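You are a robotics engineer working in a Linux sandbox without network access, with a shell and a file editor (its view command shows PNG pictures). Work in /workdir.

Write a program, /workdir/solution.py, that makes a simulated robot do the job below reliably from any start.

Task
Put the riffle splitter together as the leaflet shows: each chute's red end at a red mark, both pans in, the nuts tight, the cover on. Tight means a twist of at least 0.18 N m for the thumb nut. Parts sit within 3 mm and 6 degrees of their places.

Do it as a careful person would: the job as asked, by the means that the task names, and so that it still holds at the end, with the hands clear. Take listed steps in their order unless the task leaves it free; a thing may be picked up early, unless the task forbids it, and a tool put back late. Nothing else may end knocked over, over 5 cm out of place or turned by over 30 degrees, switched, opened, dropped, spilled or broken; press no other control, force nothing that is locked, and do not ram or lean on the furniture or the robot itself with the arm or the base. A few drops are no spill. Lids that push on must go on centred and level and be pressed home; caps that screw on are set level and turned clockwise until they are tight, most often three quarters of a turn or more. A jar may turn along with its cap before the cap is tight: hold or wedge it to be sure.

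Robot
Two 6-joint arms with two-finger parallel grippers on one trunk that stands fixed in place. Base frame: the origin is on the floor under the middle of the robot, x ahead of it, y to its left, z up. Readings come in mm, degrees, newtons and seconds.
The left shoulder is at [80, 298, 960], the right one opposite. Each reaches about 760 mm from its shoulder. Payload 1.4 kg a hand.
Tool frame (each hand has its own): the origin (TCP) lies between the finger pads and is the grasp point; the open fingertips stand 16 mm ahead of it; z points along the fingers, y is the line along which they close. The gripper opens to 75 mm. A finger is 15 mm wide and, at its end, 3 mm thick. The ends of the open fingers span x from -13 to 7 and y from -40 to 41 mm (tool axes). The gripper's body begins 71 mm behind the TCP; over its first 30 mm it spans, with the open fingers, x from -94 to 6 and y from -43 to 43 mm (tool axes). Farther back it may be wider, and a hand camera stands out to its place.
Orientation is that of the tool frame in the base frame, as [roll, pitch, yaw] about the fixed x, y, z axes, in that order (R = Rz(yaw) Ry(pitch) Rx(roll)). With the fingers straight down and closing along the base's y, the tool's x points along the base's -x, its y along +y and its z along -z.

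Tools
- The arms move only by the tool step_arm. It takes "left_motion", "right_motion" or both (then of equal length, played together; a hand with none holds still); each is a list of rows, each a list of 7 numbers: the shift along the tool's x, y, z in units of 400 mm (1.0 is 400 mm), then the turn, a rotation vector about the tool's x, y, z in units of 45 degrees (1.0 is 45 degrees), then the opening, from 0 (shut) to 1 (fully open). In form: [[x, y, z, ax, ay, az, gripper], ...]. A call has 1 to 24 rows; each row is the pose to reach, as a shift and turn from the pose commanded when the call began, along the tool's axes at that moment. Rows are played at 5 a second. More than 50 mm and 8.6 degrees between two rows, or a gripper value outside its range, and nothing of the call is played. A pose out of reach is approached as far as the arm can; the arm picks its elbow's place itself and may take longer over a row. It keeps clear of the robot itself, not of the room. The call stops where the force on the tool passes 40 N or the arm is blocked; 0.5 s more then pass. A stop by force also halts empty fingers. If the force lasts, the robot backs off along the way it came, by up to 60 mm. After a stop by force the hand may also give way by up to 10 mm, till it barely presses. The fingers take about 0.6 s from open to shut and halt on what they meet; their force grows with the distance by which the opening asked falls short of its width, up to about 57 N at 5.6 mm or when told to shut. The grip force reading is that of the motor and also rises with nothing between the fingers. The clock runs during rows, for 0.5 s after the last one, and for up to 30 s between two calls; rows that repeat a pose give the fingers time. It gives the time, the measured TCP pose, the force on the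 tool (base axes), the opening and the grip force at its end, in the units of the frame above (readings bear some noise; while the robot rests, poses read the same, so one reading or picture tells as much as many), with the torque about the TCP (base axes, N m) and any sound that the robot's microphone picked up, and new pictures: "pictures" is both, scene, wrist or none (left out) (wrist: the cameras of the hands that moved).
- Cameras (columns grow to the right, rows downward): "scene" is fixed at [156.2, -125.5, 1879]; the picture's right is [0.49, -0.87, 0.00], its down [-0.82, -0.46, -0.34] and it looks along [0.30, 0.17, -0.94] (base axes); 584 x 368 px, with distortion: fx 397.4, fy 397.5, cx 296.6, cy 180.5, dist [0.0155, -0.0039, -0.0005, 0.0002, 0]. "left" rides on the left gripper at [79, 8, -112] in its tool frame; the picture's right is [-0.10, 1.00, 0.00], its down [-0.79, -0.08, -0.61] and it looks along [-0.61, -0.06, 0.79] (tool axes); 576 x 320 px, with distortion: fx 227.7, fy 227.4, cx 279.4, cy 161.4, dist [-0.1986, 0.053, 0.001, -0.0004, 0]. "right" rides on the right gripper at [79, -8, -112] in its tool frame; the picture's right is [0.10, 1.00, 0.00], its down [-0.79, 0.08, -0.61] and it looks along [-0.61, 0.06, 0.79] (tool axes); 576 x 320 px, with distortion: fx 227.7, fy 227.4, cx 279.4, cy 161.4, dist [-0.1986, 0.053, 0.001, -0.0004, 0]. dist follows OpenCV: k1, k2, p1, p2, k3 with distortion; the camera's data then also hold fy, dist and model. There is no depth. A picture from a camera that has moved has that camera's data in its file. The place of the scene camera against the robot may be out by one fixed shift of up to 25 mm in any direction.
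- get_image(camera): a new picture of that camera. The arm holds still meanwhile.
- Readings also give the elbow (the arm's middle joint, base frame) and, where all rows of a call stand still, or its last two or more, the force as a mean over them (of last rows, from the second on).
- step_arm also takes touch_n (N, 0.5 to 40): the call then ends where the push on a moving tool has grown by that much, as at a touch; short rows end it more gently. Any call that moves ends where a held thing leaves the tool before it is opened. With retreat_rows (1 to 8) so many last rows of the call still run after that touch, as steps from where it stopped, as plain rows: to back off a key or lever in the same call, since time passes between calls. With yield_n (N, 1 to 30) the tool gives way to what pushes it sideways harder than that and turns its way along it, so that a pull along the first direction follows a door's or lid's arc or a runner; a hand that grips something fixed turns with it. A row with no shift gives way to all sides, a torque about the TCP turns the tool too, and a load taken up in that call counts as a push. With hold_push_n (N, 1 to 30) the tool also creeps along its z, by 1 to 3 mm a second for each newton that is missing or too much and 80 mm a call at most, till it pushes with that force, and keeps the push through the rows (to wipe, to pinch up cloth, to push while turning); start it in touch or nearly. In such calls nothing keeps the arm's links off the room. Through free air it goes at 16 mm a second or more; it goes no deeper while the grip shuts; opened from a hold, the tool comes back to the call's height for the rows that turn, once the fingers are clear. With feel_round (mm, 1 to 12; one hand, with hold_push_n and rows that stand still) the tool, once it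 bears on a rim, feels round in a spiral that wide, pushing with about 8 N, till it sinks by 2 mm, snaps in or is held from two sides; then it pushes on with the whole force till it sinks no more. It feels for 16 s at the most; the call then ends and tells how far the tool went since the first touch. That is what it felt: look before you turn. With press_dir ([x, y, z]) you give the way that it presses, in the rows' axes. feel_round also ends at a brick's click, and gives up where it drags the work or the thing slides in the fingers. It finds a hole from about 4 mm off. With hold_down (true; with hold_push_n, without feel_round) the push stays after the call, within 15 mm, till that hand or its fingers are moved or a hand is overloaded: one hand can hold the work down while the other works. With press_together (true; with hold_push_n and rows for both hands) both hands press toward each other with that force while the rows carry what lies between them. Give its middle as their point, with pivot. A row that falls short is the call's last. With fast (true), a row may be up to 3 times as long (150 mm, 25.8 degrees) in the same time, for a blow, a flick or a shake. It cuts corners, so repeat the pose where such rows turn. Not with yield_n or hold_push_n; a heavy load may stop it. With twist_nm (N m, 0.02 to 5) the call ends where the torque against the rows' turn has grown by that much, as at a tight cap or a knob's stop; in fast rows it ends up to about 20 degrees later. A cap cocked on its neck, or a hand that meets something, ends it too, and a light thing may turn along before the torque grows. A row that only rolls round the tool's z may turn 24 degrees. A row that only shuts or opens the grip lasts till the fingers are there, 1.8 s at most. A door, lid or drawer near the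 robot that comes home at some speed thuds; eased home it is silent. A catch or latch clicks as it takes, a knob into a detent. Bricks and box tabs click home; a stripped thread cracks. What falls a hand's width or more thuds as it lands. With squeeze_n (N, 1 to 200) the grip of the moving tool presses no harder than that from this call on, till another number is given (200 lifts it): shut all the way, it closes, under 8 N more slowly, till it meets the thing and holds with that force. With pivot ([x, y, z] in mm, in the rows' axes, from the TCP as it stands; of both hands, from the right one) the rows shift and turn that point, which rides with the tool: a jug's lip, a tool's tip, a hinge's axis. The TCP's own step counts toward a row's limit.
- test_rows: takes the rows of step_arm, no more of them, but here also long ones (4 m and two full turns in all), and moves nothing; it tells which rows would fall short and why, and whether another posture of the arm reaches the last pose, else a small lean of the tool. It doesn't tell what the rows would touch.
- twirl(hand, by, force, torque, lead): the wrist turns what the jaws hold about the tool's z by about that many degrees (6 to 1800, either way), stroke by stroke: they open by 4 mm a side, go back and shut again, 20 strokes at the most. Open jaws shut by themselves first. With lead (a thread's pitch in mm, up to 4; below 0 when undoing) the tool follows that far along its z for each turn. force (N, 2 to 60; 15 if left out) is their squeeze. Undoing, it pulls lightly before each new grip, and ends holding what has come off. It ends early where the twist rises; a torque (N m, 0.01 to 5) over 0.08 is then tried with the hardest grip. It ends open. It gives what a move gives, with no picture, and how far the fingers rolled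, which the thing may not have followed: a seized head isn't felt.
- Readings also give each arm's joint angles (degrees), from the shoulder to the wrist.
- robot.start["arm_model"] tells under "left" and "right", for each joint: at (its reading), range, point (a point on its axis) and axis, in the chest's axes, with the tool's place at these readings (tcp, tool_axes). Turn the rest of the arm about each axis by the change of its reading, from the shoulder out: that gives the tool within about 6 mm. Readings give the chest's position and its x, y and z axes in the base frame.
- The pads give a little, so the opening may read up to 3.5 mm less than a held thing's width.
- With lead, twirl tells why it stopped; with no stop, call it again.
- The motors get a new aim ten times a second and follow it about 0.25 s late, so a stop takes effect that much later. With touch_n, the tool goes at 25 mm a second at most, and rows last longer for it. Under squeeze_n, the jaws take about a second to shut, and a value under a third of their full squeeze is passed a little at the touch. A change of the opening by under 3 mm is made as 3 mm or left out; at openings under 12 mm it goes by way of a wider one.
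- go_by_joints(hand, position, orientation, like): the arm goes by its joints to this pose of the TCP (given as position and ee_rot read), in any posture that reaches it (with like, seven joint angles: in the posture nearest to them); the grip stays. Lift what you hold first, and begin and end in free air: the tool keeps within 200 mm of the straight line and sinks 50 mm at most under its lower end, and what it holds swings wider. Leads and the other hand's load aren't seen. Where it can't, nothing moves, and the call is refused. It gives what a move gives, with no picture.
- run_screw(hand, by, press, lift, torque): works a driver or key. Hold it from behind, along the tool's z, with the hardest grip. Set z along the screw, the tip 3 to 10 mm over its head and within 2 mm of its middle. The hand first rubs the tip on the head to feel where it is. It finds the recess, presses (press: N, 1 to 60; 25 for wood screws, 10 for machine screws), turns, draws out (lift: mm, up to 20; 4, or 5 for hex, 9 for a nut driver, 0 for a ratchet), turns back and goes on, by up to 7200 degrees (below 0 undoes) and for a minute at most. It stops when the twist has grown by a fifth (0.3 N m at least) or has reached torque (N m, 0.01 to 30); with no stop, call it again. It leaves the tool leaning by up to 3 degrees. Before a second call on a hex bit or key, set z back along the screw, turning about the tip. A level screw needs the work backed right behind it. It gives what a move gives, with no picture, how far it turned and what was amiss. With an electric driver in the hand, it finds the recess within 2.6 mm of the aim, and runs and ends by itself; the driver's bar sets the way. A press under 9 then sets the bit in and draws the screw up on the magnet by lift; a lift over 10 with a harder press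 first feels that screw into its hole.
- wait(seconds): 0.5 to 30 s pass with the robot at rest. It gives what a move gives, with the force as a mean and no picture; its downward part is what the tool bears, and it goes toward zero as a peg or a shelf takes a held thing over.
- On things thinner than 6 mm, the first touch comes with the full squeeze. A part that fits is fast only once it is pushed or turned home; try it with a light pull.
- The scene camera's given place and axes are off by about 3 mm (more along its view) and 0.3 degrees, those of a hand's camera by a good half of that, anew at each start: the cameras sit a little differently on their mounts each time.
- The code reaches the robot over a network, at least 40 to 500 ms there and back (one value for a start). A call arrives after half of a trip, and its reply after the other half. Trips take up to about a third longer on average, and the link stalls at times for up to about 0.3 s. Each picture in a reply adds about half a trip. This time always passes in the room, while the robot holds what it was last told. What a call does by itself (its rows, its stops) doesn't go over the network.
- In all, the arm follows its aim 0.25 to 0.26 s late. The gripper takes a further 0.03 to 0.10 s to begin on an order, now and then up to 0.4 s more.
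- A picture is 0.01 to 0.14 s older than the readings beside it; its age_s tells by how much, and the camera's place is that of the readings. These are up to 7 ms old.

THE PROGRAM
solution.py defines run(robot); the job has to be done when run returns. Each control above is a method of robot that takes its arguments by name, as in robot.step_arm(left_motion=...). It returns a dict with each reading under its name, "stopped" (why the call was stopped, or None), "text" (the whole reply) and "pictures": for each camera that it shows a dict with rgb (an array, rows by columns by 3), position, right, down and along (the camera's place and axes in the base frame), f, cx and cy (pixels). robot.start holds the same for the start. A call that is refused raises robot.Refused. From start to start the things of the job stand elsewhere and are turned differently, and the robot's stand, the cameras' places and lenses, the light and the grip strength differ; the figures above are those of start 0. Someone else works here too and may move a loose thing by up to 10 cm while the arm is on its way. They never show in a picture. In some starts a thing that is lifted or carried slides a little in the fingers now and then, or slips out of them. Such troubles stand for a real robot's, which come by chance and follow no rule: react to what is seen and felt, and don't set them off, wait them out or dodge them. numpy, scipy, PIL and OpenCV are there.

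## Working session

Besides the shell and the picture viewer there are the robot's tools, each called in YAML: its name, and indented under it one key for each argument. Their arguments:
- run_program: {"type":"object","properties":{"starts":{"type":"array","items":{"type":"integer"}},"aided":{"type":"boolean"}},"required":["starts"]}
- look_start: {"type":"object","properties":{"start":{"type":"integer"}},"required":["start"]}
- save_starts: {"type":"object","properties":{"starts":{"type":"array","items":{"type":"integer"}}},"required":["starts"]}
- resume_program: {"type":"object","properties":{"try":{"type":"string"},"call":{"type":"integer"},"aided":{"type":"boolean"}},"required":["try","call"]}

Start 0 reads:
clock: 0.0
left_position: [287.3, 269.2, 976.7]
left_ee_rot: [-179.7, -0.1, 179.6]
left_contact_force: [-0.2, 0.3, -0.6]
left_moment: [0.0, 0.0, 0.0]
left_width: 75.0
left_gripper_force: 0.0
left_joint angles: [6.3, 0.3, 0.0, 105.0, 74.8, 89.7, 5.9]
left_elbow: [82.1, 297.8, 1224.1]
right_position: [299.3, -397.2, 973.4]
right_ee_rot: [-179.7, -0.9, 179.5]
right_contact_force: [1.0, -0.1, -2.2]
right_moment: [0.02, -0.01, -0.03]
right_width: 75.0
right_gripper_force: 0.1
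right_joint angles: [-18.7, 6.7, 0.0, 99.1, 75.0, 90.6, -18.2]
right_elbow: [108.1, -316.1, 1221.8]
chest position: [0.0, -0.0, 960.1]
chest axes: [[1.0, -0.0004, 0.0], [0.0004, 1.0, 0.0], [0.0, 0.0, 1.0]]
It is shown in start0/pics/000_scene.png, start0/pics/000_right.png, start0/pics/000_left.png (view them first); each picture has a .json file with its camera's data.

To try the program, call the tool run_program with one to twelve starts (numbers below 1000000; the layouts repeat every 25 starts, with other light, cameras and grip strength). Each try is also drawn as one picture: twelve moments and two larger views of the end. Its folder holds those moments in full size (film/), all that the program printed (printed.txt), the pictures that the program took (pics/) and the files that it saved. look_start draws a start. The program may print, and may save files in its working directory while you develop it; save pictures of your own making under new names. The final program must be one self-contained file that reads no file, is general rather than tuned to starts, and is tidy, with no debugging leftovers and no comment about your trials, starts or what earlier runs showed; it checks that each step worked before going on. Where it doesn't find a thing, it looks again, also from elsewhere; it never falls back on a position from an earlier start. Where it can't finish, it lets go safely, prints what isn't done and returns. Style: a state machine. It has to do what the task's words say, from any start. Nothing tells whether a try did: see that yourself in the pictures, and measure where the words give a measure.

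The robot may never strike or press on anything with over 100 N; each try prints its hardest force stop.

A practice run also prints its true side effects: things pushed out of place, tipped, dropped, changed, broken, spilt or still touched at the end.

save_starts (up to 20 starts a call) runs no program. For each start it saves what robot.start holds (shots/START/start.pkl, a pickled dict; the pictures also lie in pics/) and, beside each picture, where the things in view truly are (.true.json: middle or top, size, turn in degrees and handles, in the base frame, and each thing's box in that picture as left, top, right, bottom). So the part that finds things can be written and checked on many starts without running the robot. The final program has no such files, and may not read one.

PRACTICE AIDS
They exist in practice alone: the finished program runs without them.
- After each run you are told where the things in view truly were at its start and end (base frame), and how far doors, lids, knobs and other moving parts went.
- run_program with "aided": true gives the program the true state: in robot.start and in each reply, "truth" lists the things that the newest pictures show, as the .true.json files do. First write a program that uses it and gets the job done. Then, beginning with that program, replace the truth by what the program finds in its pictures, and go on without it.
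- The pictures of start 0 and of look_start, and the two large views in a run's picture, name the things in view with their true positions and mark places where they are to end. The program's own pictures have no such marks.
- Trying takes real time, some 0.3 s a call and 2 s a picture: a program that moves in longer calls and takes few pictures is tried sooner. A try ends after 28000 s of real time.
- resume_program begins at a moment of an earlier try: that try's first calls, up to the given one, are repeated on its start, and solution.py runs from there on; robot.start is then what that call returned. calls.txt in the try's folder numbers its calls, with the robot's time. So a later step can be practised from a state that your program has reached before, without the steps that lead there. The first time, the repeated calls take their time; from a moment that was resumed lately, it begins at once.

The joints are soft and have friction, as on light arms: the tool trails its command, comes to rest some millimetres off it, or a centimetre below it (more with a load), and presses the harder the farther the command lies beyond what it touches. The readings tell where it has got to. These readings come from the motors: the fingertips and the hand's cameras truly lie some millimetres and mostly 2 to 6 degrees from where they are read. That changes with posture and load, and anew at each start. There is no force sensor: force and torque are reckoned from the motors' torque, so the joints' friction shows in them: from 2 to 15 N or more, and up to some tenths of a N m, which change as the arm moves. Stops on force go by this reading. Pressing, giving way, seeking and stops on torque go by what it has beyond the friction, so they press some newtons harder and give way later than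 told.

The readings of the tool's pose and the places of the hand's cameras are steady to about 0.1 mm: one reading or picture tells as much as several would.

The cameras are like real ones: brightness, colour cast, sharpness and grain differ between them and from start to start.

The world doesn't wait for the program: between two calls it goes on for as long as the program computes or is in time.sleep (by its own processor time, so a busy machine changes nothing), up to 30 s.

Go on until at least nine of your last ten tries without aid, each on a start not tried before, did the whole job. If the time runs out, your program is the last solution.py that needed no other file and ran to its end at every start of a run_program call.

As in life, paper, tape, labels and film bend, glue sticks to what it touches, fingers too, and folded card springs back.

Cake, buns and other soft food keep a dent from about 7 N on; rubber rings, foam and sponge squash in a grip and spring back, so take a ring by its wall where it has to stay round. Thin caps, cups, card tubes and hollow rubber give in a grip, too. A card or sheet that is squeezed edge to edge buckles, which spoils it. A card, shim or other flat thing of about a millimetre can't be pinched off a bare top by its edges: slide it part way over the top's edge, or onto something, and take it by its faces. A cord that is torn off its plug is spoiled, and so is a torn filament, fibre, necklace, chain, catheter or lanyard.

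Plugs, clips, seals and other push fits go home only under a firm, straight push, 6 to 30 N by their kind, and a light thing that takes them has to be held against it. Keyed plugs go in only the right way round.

```bash
cd /workdir; ls -laR . | head -50; cat start0/pics/*.json; nproc; free -g; python3 -V
```

```text
.:
total 16
drwxr-xr-x  4 agent agent 4096 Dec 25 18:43 .
drwxr-xr-x 22 root  root  4096 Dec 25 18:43 ..
drwxr-xr-x  2 agent agent 4096 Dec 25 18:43 pics
drwxr-xr-x  3 agent agent 4096 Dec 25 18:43 start0

./pics:
total 8
drwxr-xr-x 2 agent agent 4096 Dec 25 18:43 .
drwxr-xr-x 4 agent agent 4096 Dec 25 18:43 ..

./start0:
total 12
drwxr-xr-x 3 agent agent 4096 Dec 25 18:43 .
drwxr-xr-x 4 agent agent 4096 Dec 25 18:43 ..
drwxr-xr-x 2 agent agent 4096 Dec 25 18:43 pics

./start0/pics:
total 888
drwxr-xr-x 2 agent agent   4096 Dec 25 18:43 .
drwxr-xr-x 3 agent agent   4096 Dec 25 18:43 ..
-rw-r--r-- 1 agent agent    272 Jan  1  1970 000_left.json
-rw-r--r-- 1 agent agent 288762 Jan  1  1970 000_left.png
-rw-r--r-- 1 agent agent    273 Jan  1  1970 000_right.json
-rw-r--r-- 1 agent agent 273839 Jan  1  1970 000_right.png
-rw-r--r-- 1 agent agent    276 Jan  1  1970 000_scene.json
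-rw-r--r-- 1 agent agent 320085 Jan  1  1970 000_scene.png
{"position": [209.9, 278.6, 1089.4], "right": [0.1051, 0.9944, -0.0049], "down": [0.7884, -0.0803, 0.61], "along": [0.6062, -0.068, -0.7924], "f": 227.7, "cx": 279.4, "cy": 161.4, "fy": 227.4, "dist": [-0.1986, 0.053, 0.001, -0.0004, 0], "model": "radial", "age_s": 0.103}{"position": [222.5, -404.0, 1087.7], "right": [-0.0883, 0.996, -0.0035], "down": [0.7981, 0.0728, 0.5981], "along": [0.596, 0.0501, -0.8015], "f": 227.7, "cx": 279.4, "cy": 161.4, "fy": 227.4, "dist": [-0.1986, 0.053, 0.001, -0.0004, 0], "model": "radial", "age_s": 0.102}{"position": [156.2, -125.5, 1879.0], "right": [0.4918, -0.8707, 0.0], "down": [-0.8175, -0.4618, -0.3442], "along": [0.2997, 0.1693, -0.9389], "f": 397.4, "cx": 296.6, "cy": 180.5, "fy": 397.5, "dist": [0.0155, -0.0039, -0.0005, 0.0002, 0], "model": "radial", "age_s": 0.102}2
               total        used        free      shared  buff/cache   available
Mem:               3           0           3           0           0           3
Swap:              0           0           0
Python 3.13.15
```

View /workdir/start0/pics/000_scene.png

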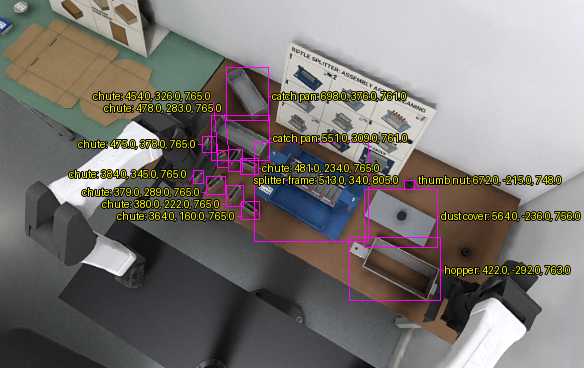

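View /workdir/start0/pics/000_right.png

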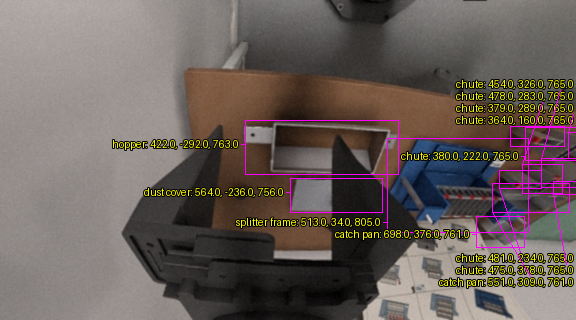

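View /workdir/start0/pics/000_left.png

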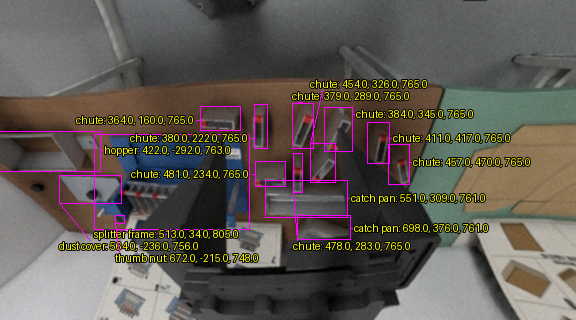

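save_starts:
  starts: [0,1,2,3,4,5,6,7,8,9,10,11,12,13,14,15,16,17,18,19]

```text
shots/0: start.pkl, pics/000_scene.true.json, pics/000_right.true.json, pics/000_left.true.json
shots/1: start.pkl, pics/000_scene.true.json, pics/000_right.true.json, pics/000_left.true.json
shots/2: start.pkl, pics/000_scene.true.json, pics/000_right.true.json, pics/000_left.true.json
shots/3: start.pkl, pics/000_scene.true.json, pics/000_right.true.json, pics/000_left.true.json
shots/4: start.pkl, pics/000_scene.true.json, pics/000_right.true.json, pics/000_left.true.json
shots/5: start.pkl, pics/000_scene.true.json, pics/000_right.true.json, pics/000_left.true.json
shots/6: start.pkl, pics/000_scene.true.json, pics/000_right.true.json, pics/000_left.true.json
shots/7: start.pkl, pics/000_scene.true.json, pics/000_right.true.json, pics/000_left.true.json
shots/8: start.pkl, pics/000_scene.true.json, pics/000_right.true.json, pics/000_left.true.json
shots/9: start.pkl, pics/000_scene.true.json, pics/000_right.true.json, pics/000_left.true.json
shots/10: start.pkl, pics/000_scene.true.json, pics/000_right.true.json, pics/000_left.true.json
shots/11: start.pkl, pics/000_scene.true.json, pics/000_right.true.json, pics/000_left.true.json
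shots/12: start.pkl, pics/000_scene.true.json, pics/000_right.true.json, pics/000_left.true.json
shots/13: start.pkl, pics/000_scene.true.json, pics/000_right.true.json, pics/000_left.true.json
shots/14: start.pkl, pics/000_scene.true.json, pics/000_right.true.json, pics/000_left.true.json
shots/15: start.pkl, pics/000_scene.true.json, pics/000_right.true.json, pics/000_left.true.json
shots/16: start.pkl, pics/000_scene.true.json, pics/000_right.true.json, pics/000_left.true.json
shots/17: start.pkl, pics/000_scene.true.json, pics/000_right.true.json, pics/000_left.true.json
shots/18: start.pkl, pics/000_scene.true.json, pics/000_right.true.json, pics/000_left.true.json
shots/19: start.pkl, pics/000_scene.true.json, pics/000_right.true.json, pics/000_left.true.json
```

save_starts:
  starts: [20,21,22,23,24]

```text
shots/20: start.pkl, pics/000_scene.true.json, pics/000_right.true.json, pics/000_left.true.json
shots/21: start.pkl, pics/000_scene.true.json, pics/000_right.true.json, pics/000_left.true.json
shots/22: start.pkl, pics/000_scene.true.json, pics/000_right.true.json, pics/000_left.true.json
shots/23: start.pkl, pics/000_scene.true.json, pics/000_right.true.json, pics/000_left.true.json
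shots/24: start.pkl, pics/000_scene.true.json, pics/000_right.true.json, pics/000_left.true.json
```

```bash
cd /workdir; ls -R shots/0; cat shots/0/pics/000_scene.true.json; python3 -c "
import pickle
d=pickle.load(open('shots/0/start.pkl','rb'))
for k,v in d.items():
    if k=='pictures':
        for c,p in v.items():
            print(c,{a:(b if a!='rgb' else b.shape) for a,b in p.items()})
    else: print(k,':',v)
"; pip list 2>/dev/null
```

```text
shots/0:
pics
start.pkl

shots/0/pics:
000_left.json
000_left.png
000_left.true.json
000_right.json
000_right.png
000_right.true.json
000_scene.json
000_scene.png
000_scene.true.json
{"time_s": 0.0, "things": [{"name": "splitter frame", "centre": [513.0, 34.0, 805.0], "size": [284.0, 200.0, 131.0], "yaw": -92.0, "tilt": 0, "foot_top_z": [740.0, 871.0], "box": [254, 142, 368, 241]}, {"name": "chute", "centre": [364.0, 160.0, 765.0], "size": [14.0, 52.0, 50.0], "yaw": 175.0, "tilt": 0, "foot_top_z": [740.0, 790.0], "box": [241, 201, 259, 219]}, {"name": "chute", "centre": [380.0, 222.0, 765.0], "size": [14.0, 52.0, 50.0], "yaw": 85.0, "tilt": 0, "foot_top_z": [740.0, 790.0], "box": [226, 185, 243, 206]}, {"name": "chute", "centre": [379.0, 289.0, 765.0], "size": [14.0, 52.0, 50.0], "yaw": 72.0, "tilt": 0, "foot_top_z": [740.0, 790.0], "box": [206, 176, 225, 194]}, {"name": "chute", "centre": [384.0, 345.0, 765.0], "size": [14.0, 52.0, 50.0], "yaw": -109.0, "tilt": 0, "foot_top_z": [740.0, 790.0], "box": [193, 170, 203, 183]}, {"name": "chute", "centre": [411.0, 417.0, 765.0], "size": [14.0, 52.0, 50.0], "yaw": 94.0, "tilt": 0, "foot_top_z": [740.0, 790.0]}, {"name": "chute", "centre": [481.0, 234.0, 765.0], "size": [14.0, 52.0, 50.0], "yaw": -176.0, "tilt": 0, "foot_top_z": [740.0, 790.0], "box": [240, 158, 258, 174]}, {"name":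 "chute", "centre": [478.0, 283.0, 765.0], "size": [14.0, 52.0, 50.0], "yaw": 90.0, "tilt": 0, "foot_top_z": [740.0, 790.0], "box": [228, 149, 242, 171]}, {"name": "chute", "centre": [454.0, 326.0, 765.0], "size": [14.0, 52.0, 50.0], "yaw": -119.0, "tilt": 0, "foot_top_z": [740.0, 790.0], "box": [217, 150, 228, 167]}, {"name": "chute", "centre": [475.0, 378.0, 765.0], "size": [14.0, 52.0, 50.0], "yaw": -83.0, "tilt": 0, "foot_top_z": [740.0, 790.0], "box": [202, 136, 216, 152]}, {"name": "chute", "centre": [457.0, 470.0, 765.0], "size": [14.0, 52.0, 50.0], "yaw": 115.0, "tilt": 0, "foot_top_z": [740.0, 790.0]}, {"name": "catch pan", "centre": [551.0, 309.0, 761.0], "size": [174.0, 60.0, 42.0], "yaw": -91.0, "tilt": 0, "foot_top_z": [740.0, 782.0], "box": [211, 115, 269, 160]}, {"name": "catch pan", "centre": [698.0, 376.0, 761.0], "size": [174.0, 60.0, 42.0], "yaw": -119.0, "tilt": 0, "foot_top_z": [740.0, 782.0], "box": [226, 67, 268, 120]}, {"name": "hopper", "centre": [422.0, -292.0, 763.0], "size": [284.0, 92.0, 46.0], "yaw": 91.0, "tilt": 0, "foot_top_z": [740.0, 786.0], "box": [349, 237, 440, 300]}, {"name": "dust cover", "centre": [564.0, -236.0, 756.0], "size": [190.0, 94.0, 33.0], "yaw": -91.0, "tilt": 0, "foot_top_z": [740.0, 773.0], "box": [364, 189, 437, 247]}, {"name": "thumb nut", "centre": [672.0, -215.0, 748.0], "size": [26.0, 26.0, 16.0], "yaw": 116.0, "tilt": 0, "foot_top_z": [740.0, 756.0], "box": [404, 180, 414, 189]}]}stopped : None
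text : clock: 0.0
left_position: [287.3, 269.2, 976.7]
left_ee_rot: [-179.7, -0.1, 179.6]
left_contact_force: [-0.2, 0.3, -0.6]
left_moment: [0.0, 0.0, 0.0]
left_width: 75.0
left_gripper_force: 0.0
left_joint angles: [6.3, 0.3, 0.0, 105.0, 74.8, 89.7, 5.9]
left_elbow: [82.1, 297.8, 1224.1]
right_position: [299.3, -397.2, 973.4]
right_ee_rot: [-179.7, -0.9, 179.5]
right_contact_force: [1.0, -0.1, -2.2]
right_moment: [0.02, -0.01, -0.03]
right_width: 75.0
right_gripper_force: 0.1
right_joint angles: [-18.7, 6.7, 0.0, 99.1, 75.0, 90.6, -18.2]
right_elbow: [108.1, -316.1, 1221.8]
chest position: [0.0, -0.0, 960.1]
chest axes: [[1.0, -0.0004, 0.0], [0.0004, 1.0, 0.0], [0.0, 0.0, 1.0]]
clock : 0.0
left_position : [287.3, 269.2, 976.7]
left_ee_rot : [-179.7, -0.1, 179.6]
left_contact_force : [-0.2, 0.3, -0.6]
left_moment : [0.0, 0.0, 0.0]
left_width : 75.0
left_gripper_force : 0.0
left_joint angles : [6.3, 0.3, 0.0, 105.0, 74.8, 89.7, 5.9]
left_elbow : [82.1, 297.8, 1224.1]
right_position : [299.3, -397.2, 973.4]
right_ee_rot : [-179.7, -0.9, 179.5]
right_contact_force : [1.0, -0.1, -2.2]
right_moment : [0.02, -0.01, -0.03]
right_width : 75.0
right_gripper_force : 0.1
right_joint angles : [-18.7, 6.7, 0.0, 99.1, 75.0, 90.6, -18.2]
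right_elbow : [108.1, -316.1, 1221.8]
chest position : [0.0, -0.0, 960.1]
chest axes : [[1.0, -0.0004, 0.0], [0.0004, 1.0, 0.0], [0.0, 0.0, 1.0]]
scene {'position': array([ 156.2, -125.5, 1879. ]), 'right': array([ 0.4918, -0.8707,  0.    ]), 'down': array([-0.8175, -0.4618, -0.3442]), 'along': array([ 0.2997,  0.1693, -0.9389]), 'f': 397.4, 'cx': 296.6, 'cy': 180.5, 'fy': 397.5, 'dist': array([ 0.0155, -0.0039, -0.0005,  0.0002,  0.    ]), 'model': 'radial', 'age_s': 0.102, 'rgb': (368, 584, 3)}
right {'position': array([ 222.5, -404. , 1087.7]), 'right': array([-0.0883,  0.996 , -0.0035]), 'down': array([0.7981, 0.0728, 0.5981]), 'along': array([ 0.596 ,  0.0501, -0.8015]), 'f': 227.7, 'cx': 279.4, 'cy': 161.4, 'fy': 227.4, 'dist': array([-0.1986,  0.053 ,  0.001 , -0.0004,  0.    ]), 'model': 'radial', 'age_s': 0.102, 'rgb': (320, 576, 3)}
left {'position': array([ 209.9,  278.6, 1089.4]), 'right': array([ 0.1051,  0.9944, -0.0049]), 'down': array([ 0.7884, -0.0803,  0.61  ]), 'along': array([ 0.6062, -0.068 , -0.7924]), 'f': 227.7, 'cx': 279.4, 'cy': 161.4, 'fy': 227.4, 'dist': array([-0.1986,  0.053 ,  0.001 , -0.0004,  0.    ]), 'model': 'radial', 'age_s': 0.103, 'rgb': (320, 576, 3)}
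arm_model : {'left': {'at': [6.33, 0.33, 0.0, 105.01, 74.77, 89.71, 5.95], 'range': [[-148.0, 173.0], [-88.0, 118.0], [0.0, 0.0], [2.0, 175.0], [-88.0, 88.0], [2.0, 178.0], [-118.0, 118.0]], 'point': [[60.0, 300.0, -40.9], [79.9, 297.8, 0.0], [79.9, 297.8, 0.0], [81.4, 297.6, 264.0], [332.0, 269.8, 257.0], [371.1, 265.5, 182.9], [331.8, 269.6, 147.7]], 'axis': [[0.0, 0.0, -1.0], [0.1103, 0.9939, 0.0], [0.0, 0.0, 0.0], [0.1103, 0.9939, 0.0], [0.1103, 0.9939, 0.0], [0.9939, -0.1103, -0.0021], [0.0026, 0.0049, 1.0]], 'slides': [False, False, False, False, False, False, False], 'tcp': [287.4, 269.3, 16.8], 'tool_axes': [[-1.0, 0.0068, 0.0026], [0.0067, 1.0, -0.0049], [-0.0026, -0.0049, -1.0]]}, 'right': {'at': [-18.69, 6.73, 0.0, 99.08, 74.99, 90.57, -18.21], 'range': [[-148.0, 173.0], [-88.0, 118.0], [0.0, 0.0], [2.0, 175.0], [-88.0, 88.0], [2.0, 178.0], [-118.0, 118.0]], 'point': [[60.0, -300.0, -40.9], [79.0, -306.4, 0.0], [79.0, -306.4, 0.0], [108.3, -316.3, 262.2], [347.1, -397.1, 253.2], [383.5, -409.4, 178.6], [345.5, -396.9, 143.9]], 'axis': [[0.0, 0.0, 1.0], [0.3204, 0.9473, 0.0], [0.0, 0.0, 0.0], [0.3204, 0.9473, 0.0], [0.3204, 0.9473, 0.0], [-0.9472, 0.3204, 0.014], [-0.0165, -0.005, -0.9999]], 'slides': [False, False, False, False, False, False, False], 'tcp': [299.3, -397.2, 13.6], 'tool_axes': [[-0.9998, 0.0084, 0.0164], [0.0083, 1.0, -0.0051], [-0.0165, -0.005, -0.9999]]}}
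```

```bash
cd /workdir; mkdir -p tmp; python3 -c "
import cv2
for c in ['scene','left','right']:
    im=cv2.imread(f'shots/0/pics/000_{c}.png')
    cv2.imwrite(f'tmp/s0_{c}.png',cv2.resize(im,None,fx=3,fy=3,interpolation=cv2.INTER_CUBIC))
"; python3 -c "
import numpy, scipy, cv2, PIL
print(numpy.__version__, scipy.__version__, cv2.__version__, PIL.__version__)
try:
    import matplotlib; print('mpl')
except Exception as e: print(e)
try:
    import numba; print('numba')
except Exception as e: print(e)
try:
    import torch; print('torch')
except Exception as e: print(e)
"; which gcc g++ cc
```

```text
2.3.5 1.16.1 4.12.0 12.3.0
No module named 'matplotlib'
No module named 'numba'
No module named 'torch'which: no gcc in (/usr/local/sbin:/usr/local/bin:/usr/sbin:/usr/bin:/sbin:/bin)
which: no g++ in (/usr/local/sbin:/usr/local/bin:/usr/sbin:/usr/bin:/sbin:/bin)
which: no cc in (/usr/local/sbin:/usr/local/bin:/usr/sbin:/usr/bin:/sbin:/bin)
```

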